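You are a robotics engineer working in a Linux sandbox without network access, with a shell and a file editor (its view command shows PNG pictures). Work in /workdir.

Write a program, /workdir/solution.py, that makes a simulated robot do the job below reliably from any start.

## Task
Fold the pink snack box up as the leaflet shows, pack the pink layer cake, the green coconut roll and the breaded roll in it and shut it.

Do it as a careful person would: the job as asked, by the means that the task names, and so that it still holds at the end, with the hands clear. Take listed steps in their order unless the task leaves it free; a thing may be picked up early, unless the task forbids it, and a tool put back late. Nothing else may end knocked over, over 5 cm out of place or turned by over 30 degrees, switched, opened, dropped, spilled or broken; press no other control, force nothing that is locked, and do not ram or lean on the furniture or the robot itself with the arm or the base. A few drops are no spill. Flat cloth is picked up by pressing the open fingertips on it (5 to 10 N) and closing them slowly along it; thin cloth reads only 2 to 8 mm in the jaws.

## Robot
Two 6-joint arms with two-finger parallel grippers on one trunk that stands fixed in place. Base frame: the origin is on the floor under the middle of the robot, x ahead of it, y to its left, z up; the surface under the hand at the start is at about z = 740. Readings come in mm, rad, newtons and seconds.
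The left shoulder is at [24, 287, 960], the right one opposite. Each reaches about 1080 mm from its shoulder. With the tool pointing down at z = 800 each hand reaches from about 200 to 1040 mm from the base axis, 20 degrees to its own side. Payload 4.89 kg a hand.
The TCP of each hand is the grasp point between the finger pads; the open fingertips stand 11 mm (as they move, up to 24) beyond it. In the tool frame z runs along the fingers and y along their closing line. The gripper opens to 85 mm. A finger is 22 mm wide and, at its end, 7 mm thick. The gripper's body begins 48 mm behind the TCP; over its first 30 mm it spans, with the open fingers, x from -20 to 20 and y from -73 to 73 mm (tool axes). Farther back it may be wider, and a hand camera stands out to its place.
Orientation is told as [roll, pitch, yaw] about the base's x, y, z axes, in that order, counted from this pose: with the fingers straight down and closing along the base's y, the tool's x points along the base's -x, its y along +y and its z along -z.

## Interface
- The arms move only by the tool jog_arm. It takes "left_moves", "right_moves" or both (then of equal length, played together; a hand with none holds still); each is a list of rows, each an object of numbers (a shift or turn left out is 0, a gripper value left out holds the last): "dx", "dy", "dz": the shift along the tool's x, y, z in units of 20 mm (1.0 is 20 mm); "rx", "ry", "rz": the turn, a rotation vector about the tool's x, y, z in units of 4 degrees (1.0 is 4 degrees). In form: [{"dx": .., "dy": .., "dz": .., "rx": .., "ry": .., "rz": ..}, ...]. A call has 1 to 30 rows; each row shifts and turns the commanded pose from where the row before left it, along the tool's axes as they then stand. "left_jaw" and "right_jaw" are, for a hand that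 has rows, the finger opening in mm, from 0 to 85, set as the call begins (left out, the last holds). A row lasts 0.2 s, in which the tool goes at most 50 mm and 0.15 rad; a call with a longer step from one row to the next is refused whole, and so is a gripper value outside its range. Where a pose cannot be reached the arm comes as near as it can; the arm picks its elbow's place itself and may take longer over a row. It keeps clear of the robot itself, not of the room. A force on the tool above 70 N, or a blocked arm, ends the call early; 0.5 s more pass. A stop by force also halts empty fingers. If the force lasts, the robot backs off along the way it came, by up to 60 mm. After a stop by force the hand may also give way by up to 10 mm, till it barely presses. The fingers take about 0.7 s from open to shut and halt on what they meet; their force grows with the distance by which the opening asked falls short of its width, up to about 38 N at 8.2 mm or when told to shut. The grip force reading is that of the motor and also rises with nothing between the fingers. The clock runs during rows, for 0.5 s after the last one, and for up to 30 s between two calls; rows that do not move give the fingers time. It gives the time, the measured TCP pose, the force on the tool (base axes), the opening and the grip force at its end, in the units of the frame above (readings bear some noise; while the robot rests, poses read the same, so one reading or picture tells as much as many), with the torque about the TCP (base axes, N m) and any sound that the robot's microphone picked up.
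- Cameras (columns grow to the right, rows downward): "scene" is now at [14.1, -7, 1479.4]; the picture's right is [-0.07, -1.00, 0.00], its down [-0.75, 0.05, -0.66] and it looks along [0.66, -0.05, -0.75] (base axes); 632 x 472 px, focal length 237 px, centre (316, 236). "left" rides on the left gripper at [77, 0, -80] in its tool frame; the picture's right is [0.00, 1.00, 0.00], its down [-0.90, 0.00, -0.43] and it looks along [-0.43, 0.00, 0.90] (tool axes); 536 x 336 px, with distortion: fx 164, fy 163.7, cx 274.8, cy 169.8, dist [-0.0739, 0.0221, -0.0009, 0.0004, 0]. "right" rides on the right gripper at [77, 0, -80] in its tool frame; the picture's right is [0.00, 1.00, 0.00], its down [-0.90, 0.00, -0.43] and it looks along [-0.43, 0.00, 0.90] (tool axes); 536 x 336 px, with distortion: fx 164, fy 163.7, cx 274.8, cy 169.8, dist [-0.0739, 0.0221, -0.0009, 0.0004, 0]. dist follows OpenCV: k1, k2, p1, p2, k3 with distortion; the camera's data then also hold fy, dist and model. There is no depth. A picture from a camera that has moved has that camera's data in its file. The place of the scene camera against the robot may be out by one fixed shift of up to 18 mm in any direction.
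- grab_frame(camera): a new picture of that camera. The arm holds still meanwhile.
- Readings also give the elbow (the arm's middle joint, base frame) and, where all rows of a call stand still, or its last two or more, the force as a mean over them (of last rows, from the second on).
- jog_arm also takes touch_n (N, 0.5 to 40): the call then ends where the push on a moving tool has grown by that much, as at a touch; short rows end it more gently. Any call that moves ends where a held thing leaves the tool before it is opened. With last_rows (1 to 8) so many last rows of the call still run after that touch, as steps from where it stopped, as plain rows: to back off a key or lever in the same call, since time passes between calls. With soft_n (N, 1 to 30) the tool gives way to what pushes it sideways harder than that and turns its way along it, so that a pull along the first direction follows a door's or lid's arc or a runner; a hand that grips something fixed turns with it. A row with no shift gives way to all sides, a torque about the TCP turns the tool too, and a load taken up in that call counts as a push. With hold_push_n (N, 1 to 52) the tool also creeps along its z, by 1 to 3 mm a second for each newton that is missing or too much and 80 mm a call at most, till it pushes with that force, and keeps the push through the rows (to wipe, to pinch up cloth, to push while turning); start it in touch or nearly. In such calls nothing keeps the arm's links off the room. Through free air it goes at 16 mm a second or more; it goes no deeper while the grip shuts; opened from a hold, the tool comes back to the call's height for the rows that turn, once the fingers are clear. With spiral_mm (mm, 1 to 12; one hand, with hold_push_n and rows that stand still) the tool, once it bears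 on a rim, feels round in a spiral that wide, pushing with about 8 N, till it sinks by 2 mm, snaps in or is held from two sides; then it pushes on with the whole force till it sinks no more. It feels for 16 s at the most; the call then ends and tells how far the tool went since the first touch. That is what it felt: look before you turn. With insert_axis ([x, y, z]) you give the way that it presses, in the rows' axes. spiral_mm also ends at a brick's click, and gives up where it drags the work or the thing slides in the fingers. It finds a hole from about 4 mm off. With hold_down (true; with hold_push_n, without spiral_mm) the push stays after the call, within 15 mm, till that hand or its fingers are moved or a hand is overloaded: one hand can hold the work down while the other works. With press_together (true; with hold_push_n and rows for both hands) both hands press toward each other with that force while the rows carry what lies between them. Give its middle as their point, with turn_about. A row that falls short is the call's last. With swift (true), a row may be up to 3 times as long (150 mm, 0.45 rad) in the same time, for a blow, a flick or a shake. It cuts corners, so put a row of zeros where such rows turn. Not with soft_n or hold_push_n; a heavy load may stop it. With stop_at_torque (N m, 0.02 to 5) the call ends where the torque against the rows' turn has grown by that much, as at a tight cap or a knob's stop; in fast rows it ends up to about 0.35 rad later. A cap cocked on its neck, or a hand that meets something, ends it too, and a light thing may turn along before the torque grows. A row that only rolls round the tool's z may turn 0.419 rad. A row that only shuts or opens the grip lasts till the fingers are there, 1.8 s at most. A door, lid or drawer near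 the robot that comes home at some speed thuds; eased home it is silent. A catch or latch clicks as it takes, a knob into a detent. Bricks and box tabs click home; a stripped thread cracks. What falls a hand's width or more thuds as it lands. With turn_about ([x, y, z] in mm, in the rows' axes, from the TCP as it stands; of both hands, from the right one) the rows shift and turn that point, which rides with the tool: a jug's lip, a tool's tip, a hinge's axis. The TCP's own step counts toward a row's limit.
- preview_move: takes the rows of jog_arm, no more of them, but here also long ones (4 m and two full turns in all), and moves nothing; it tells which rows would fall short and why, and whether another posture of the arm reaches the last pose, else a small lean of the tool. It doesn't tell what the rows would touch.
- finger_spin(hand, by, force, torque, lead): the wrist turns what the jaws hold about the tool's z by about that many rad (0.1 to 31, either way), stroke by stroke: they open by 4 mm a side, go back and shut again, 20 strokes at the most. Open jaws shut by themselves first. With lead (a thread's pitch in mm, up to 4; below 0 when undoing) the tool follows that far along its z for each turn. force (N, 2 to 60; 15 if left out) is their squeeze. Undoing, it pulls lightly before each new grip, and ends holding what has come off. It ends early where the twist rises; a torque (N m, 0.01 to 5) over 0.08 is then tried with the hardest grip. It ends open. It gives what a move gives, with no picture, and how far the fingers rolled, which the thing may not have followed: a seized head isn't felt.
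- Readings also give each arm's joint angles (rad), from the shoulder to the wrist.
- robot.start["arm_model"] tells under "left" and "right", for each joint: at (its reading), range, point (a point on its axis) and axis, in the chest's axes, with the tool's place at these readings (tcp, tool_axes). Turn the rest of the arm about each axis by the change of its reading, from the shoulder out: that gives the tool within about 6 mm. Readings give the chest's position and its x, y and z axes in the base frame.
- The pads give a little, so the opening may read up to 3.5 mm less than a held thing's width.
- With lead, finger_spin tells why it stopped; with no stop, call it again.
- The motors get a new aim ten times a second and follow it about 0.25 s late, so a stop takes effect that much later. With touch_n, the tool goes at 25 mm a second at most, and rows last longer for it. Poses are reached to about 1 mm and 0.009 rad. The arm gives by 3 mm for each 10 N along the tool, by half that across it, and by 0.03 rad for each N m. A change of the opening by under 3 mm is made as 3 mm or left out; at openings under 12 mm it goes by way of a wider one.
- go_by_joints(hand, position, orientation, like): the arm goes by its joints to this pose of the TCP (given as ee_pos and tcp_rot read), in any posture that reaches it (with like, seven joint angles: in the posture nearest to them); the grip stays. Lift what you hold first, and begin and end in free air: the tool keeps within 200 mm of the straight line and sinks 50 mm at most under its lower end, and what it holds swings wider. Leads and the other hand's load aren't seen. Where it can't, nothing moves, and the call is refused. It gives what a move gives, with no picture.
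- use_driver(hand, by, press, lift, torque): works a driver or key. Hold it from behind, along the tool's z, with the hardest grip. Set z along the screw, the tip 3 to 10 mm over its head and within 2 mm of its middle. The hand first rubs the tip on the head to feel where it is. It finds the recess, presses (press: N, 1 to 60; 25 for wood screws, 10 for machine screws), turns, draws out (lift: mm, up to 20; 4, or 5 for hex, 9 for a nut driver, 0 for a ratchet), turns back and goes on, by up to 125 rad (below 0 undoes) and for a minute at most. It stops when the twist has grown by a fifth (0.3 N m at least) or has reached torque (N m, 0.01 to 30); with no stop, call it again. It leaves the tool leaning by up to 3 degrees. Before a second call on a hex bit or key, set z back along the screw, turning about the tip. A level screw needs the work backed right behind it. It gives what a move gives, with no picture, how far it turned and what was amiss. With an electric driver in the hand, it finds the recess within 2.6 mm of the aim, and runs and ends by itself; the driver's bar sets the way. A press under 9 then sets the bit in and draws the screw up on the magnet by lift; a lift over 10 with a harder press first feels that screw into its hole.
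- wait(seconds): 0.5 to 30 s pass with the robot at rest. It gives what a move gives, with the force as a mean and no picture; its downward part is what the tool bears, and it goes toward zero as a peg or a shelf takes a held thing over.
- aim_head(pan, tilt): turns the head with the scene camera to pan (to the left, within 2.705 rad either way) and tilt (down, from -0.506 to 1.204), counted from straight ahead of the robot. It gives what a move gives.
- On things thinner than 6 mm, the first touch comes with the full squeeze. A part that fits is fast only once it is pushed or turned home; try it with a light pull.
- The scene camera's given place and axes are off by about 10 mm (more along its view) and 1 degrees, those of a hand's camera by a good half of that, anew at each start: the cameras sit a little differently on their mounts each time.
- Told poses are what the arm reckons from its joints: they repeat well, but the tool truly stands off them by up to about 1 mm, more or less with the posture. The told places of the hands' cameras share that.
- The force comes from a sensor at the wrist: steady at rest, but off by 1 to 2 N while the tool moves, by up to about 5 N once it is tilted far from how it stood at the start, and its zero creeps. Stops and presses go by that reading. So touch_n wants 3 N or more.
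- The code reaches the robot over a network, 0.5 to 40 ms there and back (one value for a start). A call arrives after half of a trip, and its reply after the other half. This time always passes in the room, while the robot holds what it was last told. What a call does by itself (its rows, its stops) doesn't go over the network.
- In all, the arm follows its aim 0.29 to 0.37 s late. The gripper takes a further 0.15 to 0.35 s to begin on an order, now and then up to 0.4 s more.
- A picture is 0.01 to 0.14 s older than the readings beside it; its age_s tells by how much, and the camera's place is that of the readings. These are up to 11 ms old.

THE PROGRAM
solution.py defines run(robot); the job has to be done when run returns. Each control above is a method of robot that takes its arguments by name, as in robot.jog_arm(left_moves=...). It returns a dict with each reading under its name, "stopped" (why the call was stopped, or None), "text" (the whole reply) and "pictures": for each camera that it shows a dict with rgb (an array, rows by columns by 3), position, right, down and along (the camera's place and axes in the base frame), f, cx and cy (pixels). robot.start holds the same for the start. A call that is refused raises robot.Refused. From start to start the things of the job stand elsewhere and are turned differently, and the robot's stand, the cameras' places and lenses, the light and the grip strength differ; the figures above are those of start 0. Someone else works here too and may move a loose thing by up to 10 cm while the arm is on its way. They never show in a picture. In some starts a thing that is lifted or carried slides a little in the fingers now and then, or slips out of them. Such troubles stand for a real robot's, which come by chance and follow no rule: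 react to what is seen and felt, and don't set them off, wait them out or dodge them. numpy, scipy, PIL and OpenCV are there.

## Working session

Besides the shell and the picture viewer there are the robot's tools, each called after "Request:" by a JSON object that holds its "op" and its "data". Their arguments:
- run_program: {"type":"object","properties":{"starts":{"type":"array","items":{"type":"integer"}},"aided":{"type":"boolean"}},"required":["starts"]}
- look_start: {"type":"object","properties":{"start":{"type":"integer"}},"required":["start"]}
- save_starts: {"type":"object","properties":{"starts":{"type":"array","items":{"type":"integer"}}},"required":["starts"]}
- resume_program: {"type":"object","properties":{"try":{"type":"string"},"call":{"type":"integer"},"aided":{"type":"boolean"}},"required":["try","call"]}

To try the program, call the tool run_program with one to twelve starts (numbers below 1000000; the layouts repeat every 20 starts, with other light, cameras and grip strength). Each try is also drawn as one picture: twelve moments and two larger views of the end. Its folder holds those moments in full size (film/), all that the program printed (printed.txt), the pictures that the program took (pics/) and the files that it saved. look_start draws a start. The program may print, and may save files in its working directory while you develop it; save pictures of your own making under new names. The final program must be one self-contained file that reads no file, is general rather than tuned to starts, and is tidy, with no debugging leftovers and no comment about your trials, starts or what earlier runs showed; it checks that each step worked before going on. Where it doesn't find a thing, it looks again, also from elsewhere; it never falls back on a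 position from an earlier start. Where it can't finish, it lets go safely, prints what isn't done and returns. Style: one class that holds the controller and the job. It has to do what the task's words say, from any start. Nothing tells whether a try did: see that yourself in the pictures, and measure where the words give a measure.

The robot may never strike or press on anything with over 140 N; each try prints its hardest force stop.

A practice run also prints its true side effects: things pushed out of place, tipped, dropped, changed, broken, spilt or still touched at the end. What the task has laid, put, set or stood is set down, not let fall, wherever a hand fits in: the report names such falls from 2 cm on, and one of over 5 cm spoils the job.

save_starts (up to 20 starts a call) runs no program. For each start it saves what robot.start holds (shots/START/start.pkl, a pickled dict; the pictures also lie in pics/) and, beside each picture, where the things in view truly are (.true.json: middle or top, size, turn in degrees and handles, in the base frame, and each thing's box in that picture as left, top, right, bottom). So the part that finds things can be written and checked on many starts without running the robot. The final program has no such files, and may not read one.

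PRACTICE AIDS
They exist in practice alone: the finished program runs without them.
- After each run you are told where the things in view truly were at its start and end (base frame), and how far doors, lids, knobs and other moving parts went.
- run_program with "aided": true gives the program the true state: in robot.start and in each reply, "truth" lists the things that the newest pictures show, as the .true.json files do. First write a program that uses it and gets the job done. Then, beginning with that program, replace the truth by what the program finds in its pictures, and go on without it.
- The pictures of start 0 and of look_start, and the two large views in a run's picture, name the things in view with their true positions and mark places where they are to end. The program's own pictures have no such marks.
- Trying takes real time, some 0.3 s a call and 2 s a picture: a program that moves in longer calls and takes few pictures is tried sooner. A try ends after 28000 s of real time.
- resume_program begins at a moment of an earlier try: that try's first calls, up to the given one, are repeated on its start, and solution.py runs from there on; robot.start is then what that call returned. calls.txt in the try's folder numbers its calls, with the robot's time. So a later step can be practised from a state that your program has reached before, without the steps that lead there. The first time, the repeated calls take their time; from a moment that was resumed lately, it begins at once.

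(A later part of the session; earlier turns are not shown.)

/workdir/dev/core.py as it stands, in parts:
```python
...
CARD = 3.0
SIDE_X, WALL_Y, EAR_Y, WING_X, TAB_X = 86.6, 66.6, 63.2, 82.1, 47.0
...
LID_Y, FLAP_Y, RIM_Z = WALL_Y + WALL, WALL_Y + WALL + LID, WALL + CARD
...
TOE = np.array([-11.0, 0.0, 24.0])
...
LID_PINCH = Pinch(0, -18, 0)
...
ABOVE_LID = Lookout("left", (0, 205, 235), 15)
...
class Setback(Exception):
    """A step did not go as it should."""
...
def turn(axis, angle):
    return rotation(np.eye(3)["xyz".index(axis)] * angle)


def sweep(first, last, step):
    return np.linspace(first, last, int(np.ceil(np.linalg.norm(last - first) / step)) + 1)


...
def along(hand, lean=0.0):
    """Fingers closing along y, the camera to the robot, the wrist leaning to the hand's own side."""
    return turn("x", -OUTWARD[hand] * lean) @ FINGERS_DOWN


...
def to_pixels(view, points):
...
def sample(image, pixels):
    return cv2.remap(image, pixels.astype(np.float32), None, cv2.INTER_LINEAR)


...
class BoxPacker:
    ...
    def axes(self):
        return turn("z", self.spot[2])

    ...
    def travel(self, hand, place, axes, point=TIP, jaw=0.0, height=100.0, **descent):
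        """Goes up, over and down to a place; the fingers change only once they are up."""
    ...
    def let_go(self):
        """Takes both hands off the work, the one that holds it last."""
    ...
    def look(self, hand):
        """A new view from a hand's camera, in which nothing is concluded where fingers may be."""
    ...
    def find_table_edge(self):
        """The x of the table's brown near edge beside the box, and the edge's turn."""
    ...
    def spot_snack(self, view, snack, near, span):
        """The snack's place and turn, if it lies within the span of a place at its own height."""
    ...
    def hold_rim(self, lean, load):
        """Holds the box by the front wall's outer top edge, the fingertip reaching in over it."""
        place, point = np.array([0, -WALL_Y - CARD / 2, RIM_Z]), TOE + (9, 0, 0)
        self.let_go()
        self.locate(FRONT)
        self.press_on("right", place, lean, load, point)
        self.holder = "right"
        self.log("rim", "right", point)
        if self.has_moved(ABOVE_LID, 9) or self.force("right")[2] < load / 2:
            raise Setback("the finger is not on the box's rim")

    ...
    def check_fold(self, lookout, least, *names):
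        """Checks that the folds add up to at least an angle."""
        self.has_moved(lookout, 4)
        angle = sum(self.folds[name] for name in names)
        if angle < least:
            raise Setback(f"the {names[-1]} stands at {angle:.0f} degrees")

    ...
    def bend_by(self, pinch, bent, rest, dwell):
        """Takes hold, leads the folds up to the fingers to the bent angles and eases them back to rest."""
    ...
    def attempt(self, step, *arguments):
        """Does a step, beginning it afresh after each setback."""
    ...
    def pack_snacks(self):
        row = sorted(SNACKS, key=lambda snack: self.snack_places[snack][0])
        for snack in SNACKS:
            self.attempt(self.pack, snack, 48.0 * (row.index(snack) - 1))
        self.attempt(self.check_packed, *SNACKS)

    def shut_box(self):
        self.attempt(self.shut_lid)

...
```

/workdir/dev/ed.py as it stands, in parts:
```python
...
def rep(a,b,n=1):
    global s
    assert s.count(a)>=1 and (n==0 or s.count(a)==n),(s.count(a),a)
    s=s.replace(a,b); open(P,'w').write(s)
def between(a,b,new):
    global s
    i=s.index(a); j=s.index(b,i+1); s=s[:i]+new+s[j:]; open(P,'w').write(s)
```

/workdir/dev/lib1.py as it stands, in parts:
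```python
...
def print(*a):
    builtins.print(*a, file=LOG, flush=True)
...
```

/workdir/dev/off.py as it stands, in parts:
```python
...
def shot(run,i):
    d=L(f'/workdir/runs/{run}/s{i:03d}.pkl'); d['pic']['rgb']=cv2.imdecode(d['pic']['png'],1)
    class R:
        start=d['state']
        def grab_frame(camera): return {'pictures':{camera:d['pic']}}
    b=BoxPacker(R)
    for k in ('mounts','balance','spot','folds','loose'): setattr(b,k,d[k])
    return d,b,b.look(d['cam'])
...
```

```bash
cd /workdir && sed -n 800,1130p dev/core.py
```

```text
    def fold_back_ear(self, side):
        self.hold_down("right", 0, 35, 20)
        self.expect({side + " back ear": 95})
        self.sweep_ear("left", side, 160)
        self.check_fold(BACK, 40, side + " back ear")

    def lift_lid(self):
        """Bends the lid up by the edge of its flap, far enough for the fingers to take hold of it."""
        self.hold_down("right", 0, 35, 26)
        self.expect({"back wall": 0, "lid": 34})
        panel, length = PANELS["lid"], LID + FLAP
        _, arc = self.pry_up("left", panel.crease, panel.out, length, across("left"), 13)
        rise = [arc(a, length - np.interp(a, [0, 30, 80], [6.5, 9, 12])) for a in sweep(1, 80, 3)]
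        self.move("left", *rise, point=TOE, step=9, pressing=True)
        self.wait(3)
        self.log("lifted", "left", TOE)
        self.move("left", *rise[:8:-1], (0, 310, 70), point=TOE, step=12)
        self.check_fold(ABOVE_LID, 26, "back wall", "lid")

    def take_hold(self, pinch):
        """Looks how the lifted lid stands, puts the left hand's fingers over its flap and shuts them."""
        self.loose = ("back wall", "lid", "flap") if pinch == FLAP_PINCH else ("back wall", "lid")
        self.locate(ABOVE_LID)
        folds = [self.folds[name] for name in self.loose]
        place, axes = pinch_pose(pinch, *folds)
        self.travel("left", place - (FLAP + 30 - pinch.radius) * axes[:, 2], axes, jaw=40)
        self.pinching = True
        self.move("left", (place, axes), step=8, touch_n=8)
        self.set_jaw("left", 0)
        self.log("pinched", "left")

    def bend_by(self, pinch, bent, rest, dwell):
        """Takes hold, leads the folds up to the fingers to the bent angles and eases them back to rest."""
        self.take_hold(pinch)
        folds = np.array([self.folds[name] for name in self.loose])
        self.expect(dict(zip(self.loose, rest)))
        self.move("left", *[pinch_pose(pinch, *stage) for stage in sweep(folds, bent, 4)], pressing=True)
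        self.wait(dwell)
        self.log("bent", "left")
        self.move("left", *[pinch_pose(pinch, *stage) for stage in sweep(np.array(bent), rest, 4)])
        self.log("rest", "left")

    def raise_back_wall(self):
        """Stands the back wall up by the lid, which then stays in the left hand."""
        self.hold_down("right", 0, 35, 26)
        self.bend_by(LID_PINCH, (93, 3), (51, 19), 6)
        self.holder = "left"
        self.ease_off("right")
        self.check_fold(FACING_LID, 33, "back wall")

    def fold_wing(self, side):
        """The right hand gets behind a wing of the held lid and sweeps it round its crease."""
        if not self.pinching:
            self.take_hold(LID_PINCH)
        self.expect({side + " wing": 93})
        grip, axes = self.pose("left")
        slope = axes @ along("left", 90).T

        def pose(angle, radius):
            c, s = cos_sin(angle)
            off = CARD / 2 + 7 * abs(cos_sin(angle + 20)[1])
            place = SIDES[side] * (WING_X + radius * c + off * s), -24, radius * s - off * c
            return grip + slope @ place, slope @ turn("y", 20 * SIDES[side]) @ across("right", -18)

        self.travel("right", *pose(100, 90), TOE)
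        self.move("right", *[pose(a, 62) for a in sweep(90, -16, 25)], point=TOE, step=12)
        self.log("outside", "right", TOE)
        fold = [pose(a, np.interp(a, [-20, 15], [46, 35])) for a in sweep(-20, 160, 5)]
        self.move("right", *fold, point=TOE, step=4, pressing=True)
        self.wait(6)
        self.log("creased", "right", TOE)
        self.move("right", *[pose(a, 35) for a in sweep(160, 75, 9)], pose(75, 90), point=TOE)
        self.check_fold(FACING_LID, 82, side + " wing")

    def fold_flap(self):
        """Creases the flap only part of the way: its spring against the front wall keeps the lid shut."""
        self.hold_rim(22, 22)
        self.bend_by(FLAP_PINCH, (42, 3, 119), (47, 22, 65), 2)
        self.let_go()
        self.check_fold(FACING_LID, 48, "flap")
        self.loose = ()

    # ------------------------------------------------------------------ packing

    def grip_gently(self, width):
        """Closes half a millimetre at a time till the snack is felt: any tighter and it keeps a dent."""
        for opening in width - np.arange(1, 8, 0.5):
            self.set_jaw("right", opening)
            for _ in range(4):
                if self.state["right_gripper_width"] > opening + 0.45:
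                    self.set_jaw("right", opening + 5)
                    self.set_jaw("right", opening)
            squeezes = []
            for _ in range(6):
                self.wait(0.5)
                squeezes.append(self.state["right_finger_force"])
            self.say("grip", opening, self.state["right_gripper_width"], "%.2f" % np.mean(squeezes))
            if np.mean(squeezes) > 0.3:
                return
            self.set_jaw("right", opening + 4)
        raise Setback("the fingers met nothing")

    def holds(self, view, snack):
        between_pads, _ = self.chart(view, snack_map(view, snack), self.pose("right")[0] + 12 * UP, 9, 3)
        self.say("between pads %.2f" % np.median(between_pads))
        return np.median(between_pads) > 0.2

    def check_held(self, view, snack):
        if not self.holds(view, snack):
            self.slips[snack] += 1
            raise Setback(f"the {snack.name} is not in the fingers")

    def room_beside(self, snack, place, angle):
        """How far the box and the other snacks lie from its two long sides, where the fingers are to go."""
        view, obstacles = self.look("right"), [(PANELS["floor"].outline, FINGER)]
        for other in SNACKS:
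            found = other != snack and self.spot_snack(view, other, (*place[:2], SNACK_Z), 110)
            if found:
                end = turn("z", found[1]) @ (0, other.length / 2, 0)
                obstacles.append((sweep(found[0] - end, found[0] + end, 3), other.width / 2))
        room = np.array([40.0, 40.0])
        for points, reach in obstacles:
            for x, y, _ in (points - place) @ turn("z", angle):
                if abs(y) < 14:
                    room[int(x > 0)] = min(room[int(x > 0)], abs(x) - reach - snack.width / 2)
        return room

    def move_aside(self, snack, place, angle, distance):
        """Takes the snack by its ends and sets it down a little to one side."""
        grasp, turned = np.array([*place[:2], GRIP_Z - 2]), turn("z", angle)
        goal = grasp + turned @ (distance, 0, 0.5)
        self.travel("right", grasp + 30 * UP, turned @ along("right"), jaw=85)
        self.move("right", grasp, step=4, touch_n=4)
        self.grip_gently(snack.length)
        try:
            self.move("right", grasp + 4 * UP, goal + 4 * UP, goal, step=3)
        finally:
            self.set_jaw("right", snack.length + 8)

    def pick_up(self, snack):
        """Takes the snack across its middle; returns the pose in which it was taken."""
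        for _ in range(5):
            seen, angle = self.find_snack(snack)
            room = self.room_beside(snack, seen, angle)
            self.say("room", room)
            by_box = np.all(np.abs(seen[:2]) < (SIDE_X + 40, WALL_Y + 20))
            if room.min() < FINGER + 7 and not by_box:
                self.move_aside(snack, seen, angle, np.sign(room[1] - room[0]) * (FINGER + 13 - room.min()))
                continue
            height, play, x = (85, 3.5, seen[0]) if by_box else (38, min(room.min() - FINGER, 11), 0)
            axes = astride(angle, x)
            self.travel("right", (*seen[:2], height), axes, jaw=snack.width + 2 * play, height=height)
            found = self.spot_snack(self.look("right"), snack, (*seen[:2], SNACK_Z), 40)
            if found and np.linalg.norm(found[0] - seen) < 6:
                grasp = (*found[0][:2], GRIP_Z), astride(found[1], x)
                self.move("right", ((*found[0][:2], height - 4), grasp[1]), grasp, step=4, touch_n=4)
                self.grip_gently(snack.width - 0.3 * self.slips[snack])
                return grasp
        raise Setback(f"the {snack.name} does not lie ready to be taken")

    def set_down(self, place, axes, highest):
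        """Lowers the snack till it rests and lets it go, unless it is stopped above the highest level."""
        self.move("right", ((*place[:2], self.pose("right")[0][2]), axes), step=15)
        try:
            self.move("right", (*place[:2], GRIP_Z + 1), step=4, touch_n=4)
        except Setback:
            if self.pose("right")[0][2] > highest:
                raise
        self.log("down", "right")
        self.set_jaw("right", self.state["right_gripper_width"] + 7)
        self.move("right", (*place[:2], CARRY_Z), step=12)

    def lay_in(self, snack, slot):
        """Carries the held snack low to the box, over its front wall and down to its place."""
        here = self.pose("right")[0]
        self.move("right", (*here[:2], 20), (*here[:2], 36), step=6)
        if here[1] < -125:
            self.move("right", ((slot[0], -125, 36), across("right")), step=18)
            self.check_held(self.look("right"), snack)
        self.move("right", (*self.pose("right")[0][:2], CARRY_Z), ((*slot[:2], CARRY_Z), across("right")), step=18)
        view = self.look("right")
        self.check_held(view, snack)
        if not self.fit_box(view):
            raise Setback("the box is not under the hand")
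        tips = self.pose("right")[0]
        seat, _ = self.spot_snack(view, snack, tips + (SNACK_Z - GRIP_Z) * UP, 20) or (tips, 0)
        self.set_down(slot - (0, seat[1] - tips[1], 0), astride(0, slot[0]), GRIP_Z + 10)

    @staticmethod
    def lies_inside(snack, place, angle):
        extent = np.abs(turn("z", angle)) @ (snack.width / 2, snack.length / 2, 0)
        return np.all((np.abs(place - (0, 4, 0)) + extent)[:2] < (76, 53))

    def check_packed(self, *snacks):
        self.travel("right", (0, 20, 100), across("right"), jaw=85)
        view = self.look("right")
        self.fit_box(view)
        for snack in snacks:
            found = self.spot_snack(view, snack, (0, 0, SNACK_Z), 70) or self.find_snack(snack)
            if not self.lies_inside(snack, *found):
                raise Setback(f"the {snack.name} does not lie well inside the box")

    def pack(self, snack, x):
        """Lays the snack in at this x. If that fails with the snack still in hand, it is put back."""
        self.locate(FRONT)
        if self.setbacks >= 3 and self.lies_inside(snack, *self.find_snack(snack)):
            return
        place, axes = self.pick_up(snack)
        place, axes = self.to_base(place), self.axes @ axes
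        try:
            self.lay_in(snack, np.array([x, 5.0, 0.0]))
        except Setback:
            if self.holds(self.look("right"), snack):
                self.move("right", (*self.pose("right")[0][:2], CARRY_Z), step=12)
                self.set_down(self.to_box(place), self.axes.T @ axes, CARRY_Z)
            self.snack_places[snack] = place
            raise
        self.check_packed(snack)

    # ------------------------------------------------------------------ shutting

    def swing_lid_over(self):
        """Pushes the lid from behind till the back wall stands and the flap hangs over the front wall."""
        self.travel("left", on_lid(32, 14, 60) + (0, 90, 0), across("left", 35), TOE, height=130)
        swing = ((38, 18, 60), (50, 23, 60), (62, 28, 55), (74, 33, 50), (88, 38, 50), (88, 48, 50), (88, 57, 50))
        self.move("left", *[on_lid(*stage) for stage in swing], point=TOE, step=5, pressing=True)
        self.log("swung", "left", TOE)
        self.holder = "left"

    def tuck_flap(self):
        """The left hand lowers the lid while the right one steers its flap in behind the front wall."""
        self.move("right", self.pose("right")[0], self.pose("right")[0] + (0, -10, 5), step=4)
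        self.move("right", (0, -105, 60), ((0, -105, 58), across("right")), point=TOE, step=10)
        self.move("left", on_lid(88, 74, 28), point=HEEL, step=3, pressing=True)
        self.log("low", "left", HEEL)
        self.move("right", (0, -50, 56), (0, -50, 50), point=TOE, step=3, pressing=True)
        self.log("push", "right", TOE)
        self.move("left", on_lid(85, 84, 28), point=HEEL, step=1, pressing=True)
        self.log("lower", "left", HEEL)
        self.move("right", ((0, -50, 56), across("right", 18)), point=TOE, step=1, pressing=True)
        self.log("lean", "right", TOE)
        self.move("left", on_lid(85, 102, 28), on_lid(85, 92, 28), point=HEEL, step=1, pressing=True)
        self.log("shut", "left", HEEL)
        self.move("right", (0, -50, 62), (0, -80, 62), point=TOE, step=3)
        self.wait(4)
        self.log("free", "left", HEEL)
        self.ease_off("left")

    def press_lid_home(self):
        self.stand_by("right")
        self.travel("left", (0, -25, RIM_Z + 25), across("left", 20), HEEL)
        self.move("left", (0, -25, RIM_Z), point=HEEL, step=3, pressing=True)
        self.wait(6)
        self.log("press", "left", HEEL)
        self.let_go()

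    def shut_lid(self):
        """Shuts the lid, and checks after a while that it has not sprung open."""
        self.hold_rim(35, 15)
        self.expect({"back wall": 89, "lid": 91, "flap": 88})
        self.swing_lid_over()
        self.tuck_flap()
        self.check_fold(FRONT, 163, "back wall", "lid")
        self.press_lid_home()
        self.wait(10)
        self.check_fold(FRONT, 172, "back wall", "lid")
        self.let_go()

    # ------------------------------------------------------------------ the job

    def attempt(self, step, *arguments):
        """Does a step, beginning it afresh after each setback."""
        self.setbacks = 0
        while True:
            try:
                if self.setbacks:
                    self.let_go()
                return step(*arguments)
            except Setback as setback:
                self.say("SETBACK", step.__name__, setback)
                self.setbacks += 1
                if self.setbacks == ATTEMPTS:
                    raise

    def fold_box(self):
        """Makes the leaflet's folds in its order."""
        self.attempt(self.survey)
        for side in ("far", "near"):
            self.attempt(self.fold_side, side)
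        for side in ("near", "far"):
            self.attempt(self.fold_front_ear, side)
        for step in (self.lift_front_wall, self.roll_front_wall, self.lock_front_wall):
            self.attempt(step)
        for side in ("near", "far"):
            self.attempt(self.fold_back_ear, side)
        for step in (self.lift_lid, self.raise_back_wall):
            self.attempt(step)
        for side in ("near", "far"):
            self.attempt(self.fold_wing, side)
        self.attempt(self.fold_flap)

    def pack_snacks(self):
        row = sorted(SNACKS, key=lambda snack: self.snack_places[snack][0])
        for snack in SNACKS:
            self.attempt(self.pack, snack, 48.0 * (row.index(snack) - 1))
        self.attempt(self.check_packed, *SNACKS)

    def shut_box(self):
        self.attempt(self.shut_lid)

    def run(self):
        stages = {"folding the box": self.fold_box, "packing it": self.pack_snacks, "shutting it": self.shut_box}
        for done, stage in enumerate(stages.values()):
            try:
                stage()
            except Setback as setback:
                print(f"Not done: {', '.join(list(stages)[done:])} ({setback}).")
                try:
                    self.let_go()
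                except Setback as stop:
                    print(f"The hands could not be cleared ({stop}).")
                return
        print("The box is folded, packed and shut.")


def run(robot):
    BoxPacker(robot).run()
```

```bash
cd /workdir && cat dev/full dev/final dev/rs dev/t78 dev/sm dev/pr; ls runs | tail -30; ls dev
```

```text
#!/bin/bash
cd /workdir; printf 'def run(robot):\n    Dev(robot).run()\n' | dev/mk
#!/bin/bash
cd /workdir
grep -vE '^\s*self\.(log|say)\(|^\s*self\.(contrast|merits) =' dev/core.py | python3 -c "
import sys
s=sys.stdin.read()
s=s.replace('''            except Setback as setback:
                self.setbacks += 1''','''            except Setback:
                self.setbacks += 1''')
open('solution.py','w').write(s)"
python3 -m py_compile solution.py; grep -nE 'self\.(log|say)|open\(|pickle|truth' solution.py; awk 'length>120{print FILENAME": "FNR": "length}' solution.py; wc -l solution.py
#!/bin/bash
# rs RUNDIR CALL  (body of run on stdin)
cd /workdir; { echo "def run(robot):"; echo "    b = Dev(robot, '$(base64 -w0 runs/$1/at$2.pkl)')"; sed 's/^/    /'; } | dev/mk
#!/bin/bash
cd /workdir; dev/rs $1 $2 <<'E'
global ATTEMPTS
ATTEMPTS = 1
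try:
    b.attempt(b.lift_lid); b.attempt(b.raise_back_wall)
    b.attempt(b.fold_wing, "near"); b.attempt(b.fold_wing, "far"); b.attempt(b.fold_flap)
except Setback as e: print(e)
E
#!/bin/bash
cd /workdir; for d in runs/$1_*; do echo "--- $d"; grep -E "SETBACK|FAILED|TEXT" $d/log.txt | grep -v "click, click" | sed 's/the force on the tool changed.*/touch/' | cut -c1-130 | head -${2:-8}; done
#!/bin/bash
d=$(ls -d /workdir/runs/* | tail -${1:-1} | head -1); echo $d; cut -c1-${2:-200} $d/log.txt | sed 's/\.0,/,/g; s/  */ /g'
068_start205
068_start207
068_start208
068_start209
068_start214
068_start215
068_start228
069_start300
069_start301
069_start302
069_start304
069_start306
069_start310
069_start311
069_start312
069_start313
069_start316
069_start317
069_start318
070_start100
071_start100
072_start100
073_start100
074_start100
075_start401
075_start403
075_start407
075_start409
075_start415
075_start419
aid.py
aid_old.py
core.py
core_069.py
core_aided.py
ed.py
ends.py
final
full
kin.py
lib0.py
lib1.py
mk
mont
off.py
pr
rs
run_a.py
sm
solution_069.py
steps.py
t78
vis.py
```

```bash
cd /workdir && cat dev/aid.py dev/mk dev/off.py | head -150; ls runs/075_start419; cat runs/075_start419/log.txt | cut -c1-200 | head -40
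```

```text
# ---- development aids
import pickle, time, base64
np.set_printoptions(precision=1, suppress=True, linewidth=200)
LOG = open('log.txt', 'w'); CALLS = open('all.txt', 'w')
TN = {n: 'pink snack box ' + n.replace('near', 'left').replace('far', 'right').replace('wing', 'lid wing').replace('flap', 'lid flap') for n in PANELS}
SHORT = {n: ''.join(w[0] for w in n.split()).upper() if ' ' in n else n.upper()[:3] for n in PANELS}
SHORT.update({'far wing': 'FWG', 'near wing': 'NWG'})
def fmt(v, p=0): return ','.join('%.*f' % (p, x) for x in v)
class Proxy:
    def __init__(self, robot, dev, first): self.r, self.dev, self.n = robot, dev, first
    def __getattr__(self, name):
        a = getattr(self.r, name)
        if name in ('start', 'Refused'): return a
        def call(**k):
            self.n += 1
            r = a(**k); self.dev.note(r)
            return r
        return call
class Dev(BoxPacker):
    KEEP = ('aims', 'tare', 'mounts', 'balance', 'spot', 'work_spot', 'folds', 'loose', 'holder', 'clicks', 'pinching')
    def __init__(self, robot, saved=None):
        self.truth = {}; self.told = {}; self.seen = {}; self.shots = 0
        super().__init__(Proxy(robot, self, 0))
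        if saved:
            saved = pickle.loads(base64.b64decode(saved))
            self.robot.n = saved.pop('n'); places = saved.pop('snack_places')
            self.snack_places = {s: places[s.name] for s in SNACKS if s.name in places}
            self.state = saved.pop('state'); self.__dict__.update(saved)
        self.note(robot.start)
    def note(self, r):
        t = r.get('truth') or []
        if isinstance(t, dict): t = t['things']
        self.seen = {x['name']: x for x in t}
        self.truth.update(self.seen)
    def slim(self): return {k: v for k, v in self.state.items() if k not in ('pictures', 'truth')}
    def attempt(self, step, *a):
        d = {k: getattr(self, k) for k in self.KEEP}
        d.update(n=self.robot.n, state=self.slim(), snack_places={s.name: p for s, p in self.snack_places.items()})
        pickle.dump(d, open('at%d.pkl' % self.robot.n, 'wb'))
        self.say('==', step.__name__, *[getattr(x, 'name', x) for x in a], 'call', self.robot.n)
        return super().attempt(step, *a)
    def take_reply(self, r):
        super().take_reply(r)
        print(self.robot.n, '%.1f' % r['time_s'], *['%s %s e%s f%s' % (h[0], self.pose(h)[0], self.pose(h)[0] - self.pose(h, commanded=True)[0], self.force(h)) for h in ('left', 'right')], r['right_gripper_width'], r['right_finger_force'], file=CALLS, flush=True)
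        odd = [l for l in r['text'].split('\n') if l and not l.startswith(('time_s', 'left', 'right', 'chest', 'head', 'stops so far'))]
        if odd: self.say('TEXT', str(odd)[:150])
    def say(self, *a):
        print('%.0f' % self.state['time_s'], *a, file=LOG, flush=True)
    def true_spot(self):
        b = self.seen.get('pink snack box')
        return np.array([*b['centre'][:2], b['yaw']]) if b else None
    def angles(self):
        out = []
        for n, s in SHORT.items():
            x = self.seen.get(TN[n])
            if x and abs(x['now'] - self.told.get(s, 0)) > 1.5:
                self.told[s] = x['now']; out.append('%s=%.0f' % (s, x['now']))
        b = self.true_spot()
        if b is not None:
            v = '(%s)' % fmt(b)
            if v != self.told.get('box'): out.append(v)
            self.told['box'] = v
        return ' '.join(out)
    def log(self, tag, hand, point=TIP):
        self.say(' .', tag, fmt(self.pose(hand, point)[0], 1), 'L', fmt(self.force('left')), 'R', fmt(self.force('right')), self.angles())
    def look(self, cam):
        v = super().look(cam); self.shots += 1; self.cam = cam
        pic = dict(v.lens); pic['png'] = cv2.imencode('.png', np.asarray(pic.pop('rgb'), np.uint8))[1]
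        pickle.dump(dict(pic=pic, cam=cam, truth=dict(self.truth), seen=list(self.seen), state=self.slim(), **{k: getattr(self, k) for k in self.KEEP}), open('s%03d.pkl' % self.shots, 'wb'))
        return v
    def fit_box(self, view, *a, **k):
        t0 = time.process_time(); ok = super().fit_box(view, *a, **k); t = self.true_spot()
        tr = lambda n: '/%.0f' % self.seen[TN[n]]['now'] if TN[n] in self.seen else ''
        self.say(' fit', self.shots, self.cam[0], '' if ok else 'FAILED', fmt(self.spot, 1) if t is None else 'err ' + fmt(self.spot - t, 1), *['%s %.0f%s' % (SHORT[n], self.folds[n], tr(n)) for n in self.loose])
        return ok
    def calibrate(self, hand):
        super().calibrate(hand); t = self.true_spot()
        self.say(' cal', hand, fmt(self.spot, 1) if t is None else 'err ' + fmt(self.spot - t, 1), 'mount', fmt(self.mounts[hand], 1), 'bal', fmt(self.balance[hand], 2))
    def find_table_edge(self):
        r = super().find_table_edge(); self.say(' edge', self.shots, fmt(r)); return r
    def spot_snack(self, view, snack, near, span):
        r = super().spot_snack(view, snack, near, span); t = self.seen.get(snack.name)
        s = 'none' if r is None else fmt([*r[0][:2], r[1]])
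        if t: s += ' true ' + fmt([*self.to_box(np.array(t['centre'], float)), (t['yaw'] - self.spot[2] + 30) % 180 - 120])
        self.say(' snack', self.shots, snack.name[:5], s, 'c%.2f' % self.contrast)
        return r
#!/bin/bash
cd /workdir; cat dev/core.py dev/aid.py - > solution.py; python3 -m py_compile solution.py
import sys,pickle,glob,time,numpy as np,cv2
sys.path.insert(0,'/workdir/dev')
from core import *
np.set_printoptions(precision=1,suppress=True,linewidth=200)
def L(f): return pickle.load(open(f,'rb'))
def draw(view,spot,folds,k=2):
    im=cv2.resize(np.clip(view.rgb,0,255).astype(np.uint8),None,fx=k,fy=k,interpolation=cv2.INTER_CUBIC)
    im[cv2.resize((view.pink==0).astype(np.uint8),None,fx=k,fy=k)>0,2]+=60
    for o in box_outlines(spot,folds,view.place):
        cv2.polylines(im,[np.round((to_pixels(view,o)*k+(k-1)/2)*16).astype(np.int32)],True,(0,255,255),1,cv2.LINE_AA,4)
    c,f,n=match_edges(view,spot,folds,3)
    for p in f: cv2.circle(im,tuple(np.round(p*k+(k-1)/2).astype(int).tolist()),1,(255,255,0),-1)
    return im
def mont(ims,cols,out='/workdir/v/a.png'):
    ims=list(ims)
    while len(ims)%cols: ims.append(ims[0]*0)
    cv2.imwrite(out,np.vstack([np.hstack(ims[i:i+cols]) for i in range(0,len(ims),cols)])[:,:,::-1])
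TN={n:'pink snack box '+n.replace('near','left').replace('far','right').replace('wing','lid wing').replace('flap','lid flap') for n in PANELS}
def truth(d):
    T=d['truth']; b=T['pink snack box']
    return np.array([*b['centre'][:2],b['yaw']]),{n:(T[t]['now'] if t in T else 0.) for n,t in TN.items()}
class Rb: start={}
def rig(d,bal,m):
    class R:
        start=d['state']
        def grab_frame(camera): return {'pictures':{camera:d['pic']}}
    b=BoxPacker(R); b.balance[d['cam']]=bal; b.mounts[d['cam']]=m
    return b,b.look(d['cam'])
def shot(run,i):
    d=L(f'/workdir/runs/{run}/s{i:03d}.pkl'); d['pic']['rgb']=cv2.imdecode(d['pic']['png'],1)
    class R:
        start=d['state']
        def grab_frame(camera): return {'pictures':{camera:d['pic']}}
    b=BoxPacker(R)
    for k in ('mounts','balance','spot','folds','loose'): setattr(b,k,d[k])
    return d,b,b.look(d['cam'])
def pinkim(v,k=2): return cv2.resize(np.dstack([(v.pink*127+128).astype(np.uint8)]*3),None,fx=k,fy=k)
all.txt
at0.pkl
calls.txt
film
film.png
log.txt
pics
printed.txt
s001.pkl
s002.pkl
s003.pkl
s004.pkl
s005.pkl
s006.pkl
s007.pkl
s008.pkl
s009.pkl
s010.pkl
s011.pkl
s012.pkl
s013.pkl
s014.pkl
s015.pkl
s016.pkl
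s017.pkl
s018.pkl
s019.pkl
s020.pkl
s021.pkl
s022.pkl
s023.pkl
s024.pkl
s025.pkl
s026.pkl
s027.pkl
s028.pkl
s029.pkl
s030.pkl
solution.py
0 == survey call 0
18  cal left err 0.4,-1.0,0.3 mount 3.6,3.1,-5.3,-0.2,-0.5,0.0 bal 0.87,0.84,0.85
22 SETBACK survey the table's edge is not to be seen
44  cal left err 0.4,-0.8,0.3 mount 3.8,3.2,-5.4,-0.1,-0.5,-0.0 bal 0.89,0.86,0.87
48 SETBACK survey the table's edge is not to be seen
70  cal left err 0.5,-0.9,0.4 mount 3.4,3.1,-5.2,-0.1,-0.4,-0.1 bal 0.87,0.84,0.85
74 SETBACK survey the table's edge is not to be seen
97  cal left err 0.3,-1.2,0.3 mount 3.2,3.2,-5.4,-0.1,-0.5,0.0 bal 0.86,0.83,0.84
100 SETBACK survey the table's edge is not to be seen
123  cal left err 0.7,-0.9,0.5 mount 2.9,3.2,-5.3,-0.2,-0.4,-0.1 bal 0.85,0.82,0.83
127 SETBACK survey the table's edge is not to be seen
```

```bash
cd /workdir && grep -H " edge " runs/*/log.txt | awk '{print $1, $(NF-1), $NF}' | sed 's/runs\///; s/\/log.txt:[0-9]*//' | awk '{split($1,a,"start"); print a[2]%20, $0}' | sort -n | awk '{printf "%s ", $0; if (NR%4==0) print ""; else printf "| "}'
```

```text
0 034_start0.0 16,1,-0 RS=0 | 0 034_start0.0 WT=1 IW=1 | 0 055_start0 6 490,0 | 0 057_start0 6 489,0 
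0 066_start100 6 486,0 | 0.4 032_start0.4 R -12,1,3 | 0.4 033_start0.4 R -2,-12,5 | 0.4 034_start0.4 R 6,1,28 
0.4 034_start0.4 R 7,1,29 | 0.5 033_start0.5 R -14,0,2 | 0.5 034_start0.5 R 7,1,28 | 0.5 036_start0.5 R -13,1,3 
0.5 038_start0.5 15,3,5 (603,72,2) | 0.5 038_start0.5 R -15,0,4 | 0.6 034_start0.6 R -12,1,3 | 0.7 032_start0.7 13,1,-0 (623,72,2) 
0.7 034_start0.7 R 7,1,29 | 0.7 034_start0.7 RS=1 (622,72,2) | 0.8 034_start0.8 -13,-2,4 LS=-0 | 0.8 034_start0.8 R 0,-15,4 
0.8 036_start0.8 16,2,0 (604,71,2) | 0.8 038_start0.8 -2,-16,10 (604,72,3) | 0.9 033_start0.9 13,1,-1 (623,72,2) | 0.9 034_start0.9 R 7,0,29 
0.9 036_start0.9 R -2,-14,6 | 1 062_start101 6 487,0 | 1 075_start401 6 486,0 | 2 062_start102 6 489,0 
3 059_start3 6 485,1 | 3 075_start403 6 486,0 | 4 062_start104 6 486,0 | 5 058_start5 6 477,0 
5 059_start5 6 487,0 | 6 062_start106 6 488,0 | 7 055_start7 6 487,0 | 7 057_start7 6 488,0 
7 062_start107 6 488,0 | 7 066_start127 6 488,0 | 7 075_start407 6 486,0 | 8 059_start8 6 488,0 
9 062_start109 6 488,0 | 9 075_start409 6 486,0 | 10 062_start110 6 488,0 | 11 066_start111 6 487,0 
12 015_start12.0 -3.0 0 | 12 066_start112 6 488,0 | 12.4 015_start12.4 the comman | 12.5 015_start12.5 -3.0 0 
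12.9 015_start12.9 -3.0 0 | 13 066_start113 6 487,0 | 14 058_start14 6 528,0 | 15 059_start15 6 536,0 
15 075_start415 6 538,0 | 16 066_start116 6 486,0 | 17 066_start117 6 486,0 | 18 066_start118 6 489,0 
19 014_start19.0 2.0 0 | 19 016_start19.0 3.0 0 | 19 066_start119 6 486,0 | 19 075_start419 be seen 
19 075_start419 be seen | 19 075_start419 be seen | 19 075_start419 be seen | 19 075_start419 be seen 
19.1 030_start19.1 1.0 0 | 19.2 016_start19.2 5.0 0 | 19.2 016_start19.2 5.0 0 | 19.3 014_start19.3 2.0 0 
19.3 015_start19.3 2.0 0 | 19.3 031_start19.3 1.0 0 | 19.4 015_start19.4 2.0 0 | 19.5 016_start19.5 2.0 0 
19.6 016_start19.6 2.0 0 | 19.7 015_start19.7 2.0 0 | 19.8 015_start19.8 2.0 0 | 19.9 016_start19.9 3.0 0 
19.9 028_start19.9 1.0 0 | 
```

```bash
cd /workdir && cat > /tmp/e.py <<'E'
import sys; sys.path.insert(0,'/workdir/dev')
from off import *
import os
runs=[r for r in sorted(os.listdir('runs')) if r[:3] in ('059','062','066','075') and os.path.exists(f'runs/{r}/s006.pkl')]
def old(b,view):
    brown = np.clip(view.hue @ np.float32([0, 1, -1]), 0, 0.15)
    steps, angles = np.arange(-320.0, 0), np.arange(-10, 11)
    cells = np.dstack(np.broadcast_arrays(steps, np.arange(-250.0, 250, 4)[:, None], 0))
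    lines = [sample(brown, to_pixels(view, b.origin + cells @ turn("z", a).T)).mean(axis=0) for a in angles]
    drops = np.array(lines)[:, :-6] - np.array(lines)[:, 6:]
    best, step = np.unravel_index(drops.argmax(), drops.shape)
    return b.spot[0] + steps[step + 3], angles[best], drops.max()
def new(b,view,lo=-400,hi=400):
    maps = np.dstack([np.clip(view.hue @ np.float32([0, 1, -1]), 0, 0.15), (view.pink<=0).astype(np.float32)])
    steps, angles = np.arange(-320.0, 0), np.arange(-10, 11)
    cells = np.dstack(np.broadcast_arrays(steps, np.arange(lo, hi, 4.)[:, None], 0))
    drops=[];N=[]
    for a in angles:
        brown,bare = sample(maps, to_pixels(view, b.origin + cells @ turn("z", a).T)).transpose(2,0,1)
        w = bare[:, :-6]*bare[:, 6:]
        drops.append(((brown[:, :-6]-brown[:, 6:])*w).sum(axis=0)/(w.sum(axis=0)+20)); N.append(w.sum(axis=0))
    drops=np.array(drops)
    best, step = np.unravel_index(drops.argmax(), drops.shape)
    other=drops.copy(); other[:,max(0,step-25):step+25]=0
    return b.spot[0] + steps[step + 3], angles[best], drops.max(), other.max(), N[best][step]
for r in runs:
    d,b,v=shot(r,6)
    print(r, b.spot, '| %.0f %d %.3f'%old(b,v), '| %.0f %d %.3f %.3f %d'%new(b,v,-250,250), '| %.0f %d %.3f %.3f %d'%new(b,v))
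E
python /tmp/e.py
```

```text
059_start15 [673.2 -37.3  -4.9] | 536 0 0.067 | 536 0 0.058 0.014 88 | 536 0 0.048 0.011 163
059_start3 [627.9  58.3  28.6] | 485 1 0.027 | 488 0 0.040 0.011 54 | 488 0 0.034 0.009 129
059_start5 [655.2  15.   28.7] | 487 0 0.039 | 487 0 0.044 0.012 79 | 488 0 0.042 0.011 153
059_start8 [638.1  -8.    7.8] | 488 0 0.068 | 488 0 0.057 0.011 115 | 488 0 0.051 0.010 190
062_start101 [668.4  57.4   9. ] | 487 0 0.064 | 487 0 0.055 0.010 125 | 487 0 0.049 0.007 200
062_start102 [656.   70.3 -10.8] | 489 0 0.070 | 489 0 0.060 0.012 125 | 489 0 0.052 0.008 200
062_start104 [654.9  20.4   5. ] | 486 0 0.058 | 486 0 0.050 0.011 125 | 486 0 0.045 0.010 200
062_start106 [665.3  68.7   9.6] | 488 0 0.083 | 488 0 0.072 0.012 125 | 488 0 0.061 0.009 200
062_start107 [654.3 -95.8  -0.1] | 488 0 0.076 | 488 0 0.065 0.011 125 | 488 0 0.063 0.009 200
062_start109 [652.4  58.9   8.4] | 488 0 0.065 | 488 0 0.056 0.013 125 | 488 0 0.049 0.010 200
062_start110 [673.6  30.2   4.7] | 488 0 0.055 | 488 0 0.048 0.007 125 | 488 0 0.042 0.008 200
066_start100 [639.4  78.7   4.2] | 486 0 0.068 | 486 0 0.058 0.016 125 | 486 0 0.049 0.012 200
066_start111 [667.8  47.2  -0.6] | 487 0 0.060 | 487 0 0.052 0.007 125 | 487 0 0.046 0.008 200
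066_start112 [620.5   6.8  -2.7] | 488 0 0.070 | 489 0 0.067 0.017 85 | 489 0 0.065 0.014 161
066_start113 [649.2  43.1  16.1] | 487 0 0.060 | 487 0 0.057 0.013 107 | 487 0 0.051 0.011 182
066_start116 [617.3  27.9 -20.3] | 486 0 0.053 | 487 0 0.056 0.011 88 | 487 0 0.049 0.009 163
066_start117 [629.8  43.  -18.1] | 486 0 0.055 | 486 0 0.053 0.012 101 | 486 0 0.045 0.011 175
066_start118 [662.5  68.4  14.8] | 489 0 0.079 | 489 0 0.067 0.012 119 | 489 0 0.057 0.010 194
066_start119 [594.6  19.    2.4] | 486 0 0.022 | 486 0 0.033 0.014 57 | 487 0 0.040 0.011 132
066_start127 [653.7 -95.   -0.2] | 488 0 0.060 | 488 0 0.052 0.010 125 | 488 0 0.049 0.010 200
075_start401 [669.1  56.1   9.2] | 486 0 0.063 | 486 0 0.054 0.010 125 | 486 0 0.047 0.008 200
075_start403 [627.2  56.4  28.2] | 486 0 0.031 | 486 0 0.046 0.013 55 | 486 0 0.041 0.011 131
075_start407 [653.4 -95.5   0. ] | 486 0 0.060 | 486 0 0.052 0.011 125 | 486 0 0.049 0.009 200
075_start409 [652.1  58.7   8.2] | 486 0 0.065 | 486 0 0.056 0.014 125 | 486 0 0.048 0.011 200
075_start415 [673.9 -36.9  -5. ] | 538 0 0.065 | 539 0 0.057 0.017 87 | 539 0 0.048 0.011 161
075_start419 [595.4  19.    2.3] | 488 0 0.018 | 488 0 0.026 0.012 56 | 487 0 0.033 0.011 132
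```

```bash
cd /workdir/dev && cat ed.py && python - <<'E'
from ed import *
between('    def find_table_edge(self):','    def spot_snack(self','''    def find_table_edge(self):
        """The x of the table's brown near edge beside the box, and the edge's turn."""
        square = self.axes.T
        steps, angles = np.arange(-320.0, 0), np.arange(-10, 11)
        cells = np.dstack(np.broadcast_arrays(steps, np.arange(-400.0, 400, 4)[:, None], 0))
        for y in (60, 240, -40):
            self.travel("left", square @ (-260, y, 150), square @ turn("y", -15) @ along("left"))
            view = self.look("left")
            maps = np.dstack([np.clip(view.hue[..., 1] - view.hue[..., 2], 0, 0.15), view.pink <= 0])
            charts = np.array([sample(maps, to_pixels(view, self.origin + cells @ turn("z", a).T)) for a in angles])
            brown, bare = charts[..., 0], charts[..., :-6, 1] * charts[..., 6:, 1]  # the card may hide part of it
            drops = ((brown[..., :-6] - brown[..., 6:]) * bare).sum(axis=1) / (bare.sum(axis=1) + 20)
            best, step = np.unravel_index(drops.argmax(), drops.shape)
            if drops.max() > 0.02:
                return self.spot[0] + steps[step + 3], angles[best]
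        raise Setback("the table's edge is not to be seen")

''')
E
sed -n '/def find_table_edge/,/def spot_snack/p' core.py
```

```text
P='/workdir/dev/core.py'
s=open(P).read()
def rep(a,b,n=1):
    global s
    assert s.count(a)>=1 and (n==0 or s.count(a)==n),(s.count(a),a)
    s=s.replace(a,b); open(P,'w').write(s)
def between(a,b,new):
    global s
    i=s.index(a); j=s.index(b,i+1); s=s[:i]+new+s[j:]; open(P,'w').write(s)
    def find_table_edge(self):
        """The x of the table's brown near edge beside the box, and the edge's turn."""
        square = self.axes.T
        steps, angles = np.arange(-320.0, 0), np.arange(-10, 11)
        cells = np.dstack(np.broadcast_arrays(steps, np.arange(-400.0, 400, 4)[:, None], 0))
        for y in (60, 240, -40):
            self.travel("left", square @ (-260, y, 150), square @ turn("y", -15) @ along("left"))
            view = self.look("left")
            maps = np.dstack([np.clip(view.hue[..., 1] - view.hue[..., 2], 0, 0.15), view.pink <= 0])
            charts = np.array([sample(maps, to_pixels(view, self.origin + cells @ turn("z", a).T)) for a in angles])
            brown, bare = charts[..., 0], charts[..., :-6, 1] * charts[..., 6:, 1]  # the card may hide part of it
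            drops = ((brown[..., :-6] - brown[..., 6:]) * bare).sum(axis=1) / (bare.sum(axis=1) + 20)
            best, step = np.unravel_index(drops.argmax(), drops.shape)
            if drops.max() > 0.02:
                return self.spot[0] + steps[step + 3], angles[best]
        raise Setback("the table's edge is not to be seen")

    def spot_snack(self, view, snack, near, span):
```

```bash
cd /workdir && for r in 075_start407 075_start409; do echo "--- $r"; sed -n '/== lift_lid/,/== pack pink/p;/== shut_lid/,$p' runs/$r/log.txt | cut -c1-140 | sed 's/\.0,/,/g; s/  */ /g'; done
```

```text
--- 075_start407
409 == lift_lid call 202
424 . pried 14 0.6,254.3,90.9 L -1,10,5 R 1,-5,23 FLA=6 FBE=95 (592,-52,-1)
440 . lifted -0.3,144.7,152.0 L -1,1,-0 R 1,-4,23 BW=13 FLA=3
449 fit 28 l err -0.5,0.1,0.1 BW -0/0 LID 34/33
449 == raise_back_wall call 217
451 fit 29 l err -0.4,0.5,0.1 BW -0/0 LID 34/33
461 . pinched -0.1,204,59.4 L 0,-2,-2 R -1,-0,26 LID=33 FLA=1 (592,-51,-1)
473 . bent 0.3,53.3,156.5 L -0,3,1 R -1,0,26 BW=85 LID=14 FLA=-3
476 . rest 0.5,133.9,139.2 L 2,0,-0 R -0,-1,26 LID=23 FLA=-1
481 fit 30 r err -0.5,0.4,-0.2 BW 48/46 LID 22/24
481 == fold_wing near call 230
487 . outside -141.3,144,109.6 L -0,-1,-1 R -1,-1,1 BW=45 LID=25 (592,-54,-1)
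503 . creased -48.9,111.9,120.9 L 1,1,-1 R -2,-2,0 BW=42 LID=27 NWG=156 (593,-55,-1)
508 fit 31 r err -1,0.3,0.1 NWG 94/92
508 == fold_wing far call 239
514 . outside 141.3,148.6,110.1 L 0,-1,-0 R -0,-0,-0 NWG=92 (593,-56,-1)
530 . creased 50,116.9,121.8 L -2,1,-1 R 1,-1,0 FWG=157 (592,-55,-1)
536 fit 32 r err -0.7,0.4,-0.2 FWG 94/92
536 == fold_flap call 248
548 fit 33 r err -0.9,-2,-0.1 FWG 94
556 . rim 0.3,-67.7,50.9 L -0,-1,0 R 0,1,21 (593,-55,-1)
558 fit 34 l err -1.2,7.1,-0.1 FWG 95
558 SETBACK fold_flap the finger is not on the box's rim
568 fit 35 r err -0.9,-1,0.0 FWG 95
575 . rim 0.3,-68.1,50.7 L -0,-0,0 R -1,-1,21 
577 fit 36 l err -0.7,8.5,0.5 FWG 92
577 SETBACK fold_flap the finger is not on the box's rim
586 fit 37 r err -1.1,-1.2,0.8 FWG 92/92
594 . rim -0.4,-67.9,50.9 L 0,-1,-0 R -2,0,22 
596 fit 38 l err -1.2,8.8,0.3 FWG 79
596 SETBACK fold_flap the finger is not on the box's rim
606 fit 39 r err -1,-1.4,0.4 FWG 79
612 . rim 0,-68,50.9 L 0,-0,-0 R 0,-0,20 
615 fit 40 l err -1,8.1,0.2 FWG 77
615 SETBACK fold_flap the finger is not on the box's rim
624 fit 41 r err -0.9,-1.4,-0.2 FWG 77
632 . rim 0.6,-67.6,50.9 L 0,-1,0 R -0,1,22 
635 fit 42 l err -0.5,5.5,-0.1 FWG 77
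636 fit 43 l err -0.4,2.2,0.1 BW 42/42 LID 29 FLA -5/-0
644 . pinched -45.1,150.6,171.5 L 1,-0,2 R 0,0,22 FLA=-4
655 . bent -45.5,170.3,127.8 L 2,-2,1 R -0,-2,22 LID=20 FLA=116 (593,-54,-1)
659 . rest -45.1,130.1,168.0 L 1,-1,1 R 0,0,22 LID=29 FLA=65 FWG=92
675 fit 44 r err -0.9,-1.3,0.0 BW 37 LID 33/29 FLA 64/64
675 == pack pink layer cake 48.0 call 349
814 == shut_lid call 454
821 fit 69 r err -0.4,-2.4,0.1
828 . rim 0.9,-68.8,49.1 L -0,-1,-0 R 0,-1,13 
830 fit 70 l err 0,0.8,0.3
844 . swung 0.8,27.7,82.1 L -1,-0,3 R 0,-2,12 BW=87 LID=60
850 . low 0.7,41.7,62.6 L -0,-1,4 R -0,-1,-1 BW=90 LID=71
855 . push 0.9,-50.1,52.6 L -1,1,5 R -2,-3,5 FLA=106
856 . lower 0.7,43.6,61.1 L -1,1,7 R -2,-3,5 BW=87 LID=76 FLA=103
858 . lean 1,-49.6,57.0 L -2,2,7 R -0,-2,-0 
861 . shut 1,43.3,56.7 L -2,1,7 R 0,-4,-0 LID=85 FLA=97 FBE=89 NBE=89
869 . free 0.9,42.8,55.2 L -0,-1,4 R -1,0,-0 LID=88 FLA=90
872 fit 71 r err -0.1,-1.1,0.1 BW 80/87 LID 95/88 FLA 88/90
887 . press -0.2,-24.9,53.3 L -0,-1,1 R -0,-0,-1 LID=92 FLA=87
906 fit 72 r err -0.2,-1,-0.1 BW 81 LID 96/92 FLA 88/87
--- 075_start409
406 == lift_lid call 198
421 . pried 14 0.7,254.7,90.9 L 1,10,5 R -2,-5,27 FLA=8 FBE=95
438 . lifted 0.1,145.1,151.7 L -0,1,-1 R -2,-4,27 BW=13 FLA=3
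446 fit 28 l err 0.1,0.3,-0.2 BW 1/0 LID 32/32
446 == raise_back_wall call 214
448 fit 29 l err 0.1,1.4,-0.2 BW 1/0 LID 33/32
458 . pinched -0.6,204.6,59.8 L -0,-0,0 R -1,-1,26 LID=33 FLA=1
470 . bent 0.1,53.3,155.3 L 0,2,1 R -1,-1,26 BW=79 LID=23 FLA=-5
474 . rest -0,133.7,139.1 L -2,1,1 R -0,-2,26 LID=26 FLA=-2
479 fit 30 r err -0.3,1.4,-0.8 BW 44/43 LID 28/28
479 == fold_wing near call 227
484 . outside -141.6,143.6,108.4 L -1,0,-0 R -0,-0,-1 BW=42 LID=28 (595,30,1)
500 . creased -48.7,111.3,119.9 L 1,1,-1 R -2,-2,0 BW=40 LID=30 NWG=156 (598,30,1)
506 fit 31 r err 0.1,1.8,-0.2 NWG 93/92
506 == fold_wing far call 236
511 . outside 139.8,147.2,109.9 L -0,-0,-1 R -0,-2,-1 NWG=92 (597,29,1)
527 . creased 48.2,116.9,120.2 L -2,1,-2 R 2,-4,-1 FWG=158 (596,30,1)
533 fit 32 r err -0.5,1.1,-0.5 FWG 95/93
533 == fold_flap call 245
545 fit 33 r err 0,-1.6,-0.3 FWG 95
553 . rim -0.2,-67.6,51.0 L -1,-0,0 R -0,-2,22 (596,29,1)
556 fit 34 l err -0.4,4.6,-0.5 FWG 95
557 fit 35 l err -0.1,0.2,-0.3 BW 40/40 LID 32 FLA -3/-0
565 . pinched -45.9,152.4,170.0 L -1,1,-1 R 0,-0,22 
576 . bent -44.3,169.2,127.6 L -1,-2,-2 R 1,1,22 LID=25 FLA=112 (597,30,1)
579 . rest -44.4,129.7,168.4 L 1,-0,-1 R 1,0,21 LID=33 FLA=62 FWG=93
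596 fit 36 r err -0.7,-0.8,-1.0 BW 37 LID 35/33 FLA 63/62
596 == pack pink layer cake -48.0 call 282
715 == shut_lid call 377
722 fit 59 r err -0.2,-1.6,-0.8
730 . rim 0.9,-70.9,47.8 L -1,-0,-0 R 0,-2,13 
733 fit 60 l err -0.5,1.7,-0.6
747 . swung 0.3,28.2,83.3 L -1,1,3 R 0,-2,12 BW=84 LID=63
752 . low 0.2,41.8,63.7 L -0,0,3 R 1,2,-1 BW=86 LID=75 FBE=92 NBE=92
757 . push 0.4,-50.3,52.4 L -1,2,5 R -0,-1,6 FLA=103
758 . lower 0.4,43,62.2 L -1,-1,8 R -0,-1,6 LID=76 FBE=89 NBE=89
760 . lean 0.1,-50.6,56.8 L -1,-0,8 R -1,-2,2 FLA=101 (597,31,1)
764 . shut 0.5,43.3,57.9 L -1,1,6 R 0,-2,1 LID=84 FLA=99
771 . free 0.3,42.9,56.9 L -0,0,4 R 1,1,-0 FLA=92
774 fit 61 r err -0.4,-1.4,-0.7 BW 85/87 LID 86/85 FLA 88/92
790 . press -0.5,-25.2,53.3 L -0,0,-0 R 1,1,-1 LID=92 FLA=87
808 fit 62 r err -0.5,-1.4,-0.7 BW 86 LID 92/92 FLA 88/87
```

```bash
cd /workdir/dev && python - <<'E'
from ed import *
rep('''        place, point = np.array([0, -WALL_Y - CARD / 2, RIM_Z]), TOE + (9, 0, 0)
        self.let_go()
''','''        place, point = np.array([0, -WALL_Y - CARD / 2, RIM_Z]), TOE + (9, 0, 0)
        self.loose = ("back wall", "lid", "flap")
        self.let_go()
''')
rep('self.bend_by(LID_PINCH, (93, 3), (51, 19), 6)','self.bend_by(LID_PINCH, (92, 26), (48, 26), 6)')
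rep('[0, 30, 80], [6.5, 9, 12])) for a in sweep(1, 80, 3)]','[0, 30, 77], [6.5, 9, 12])) for a in sweep(1, 77, 3)]')
rep('self.check_fold(ABOVE_LID, 26, "back wall", "lid")','self.check_fold(ABOVE_LID, 24, "back wall", "lid")')
E
cd /workdir; dev/rs 066_start100 200 <<'E'
global ATTEMPTS
ATTEMPTS = 1
try:
    b.attempt(b.lift_lid); b.attempt(b.raise_back_wall)
    b.attempt(b.fold_wing, "near"); b.attempt(b.fold_wing, "far"); b.attempt(b.fold_flap)
    b.pack_snacks(); b.shut_box()
except Setback as e: print(e)
E
```

```text
(no output)
```

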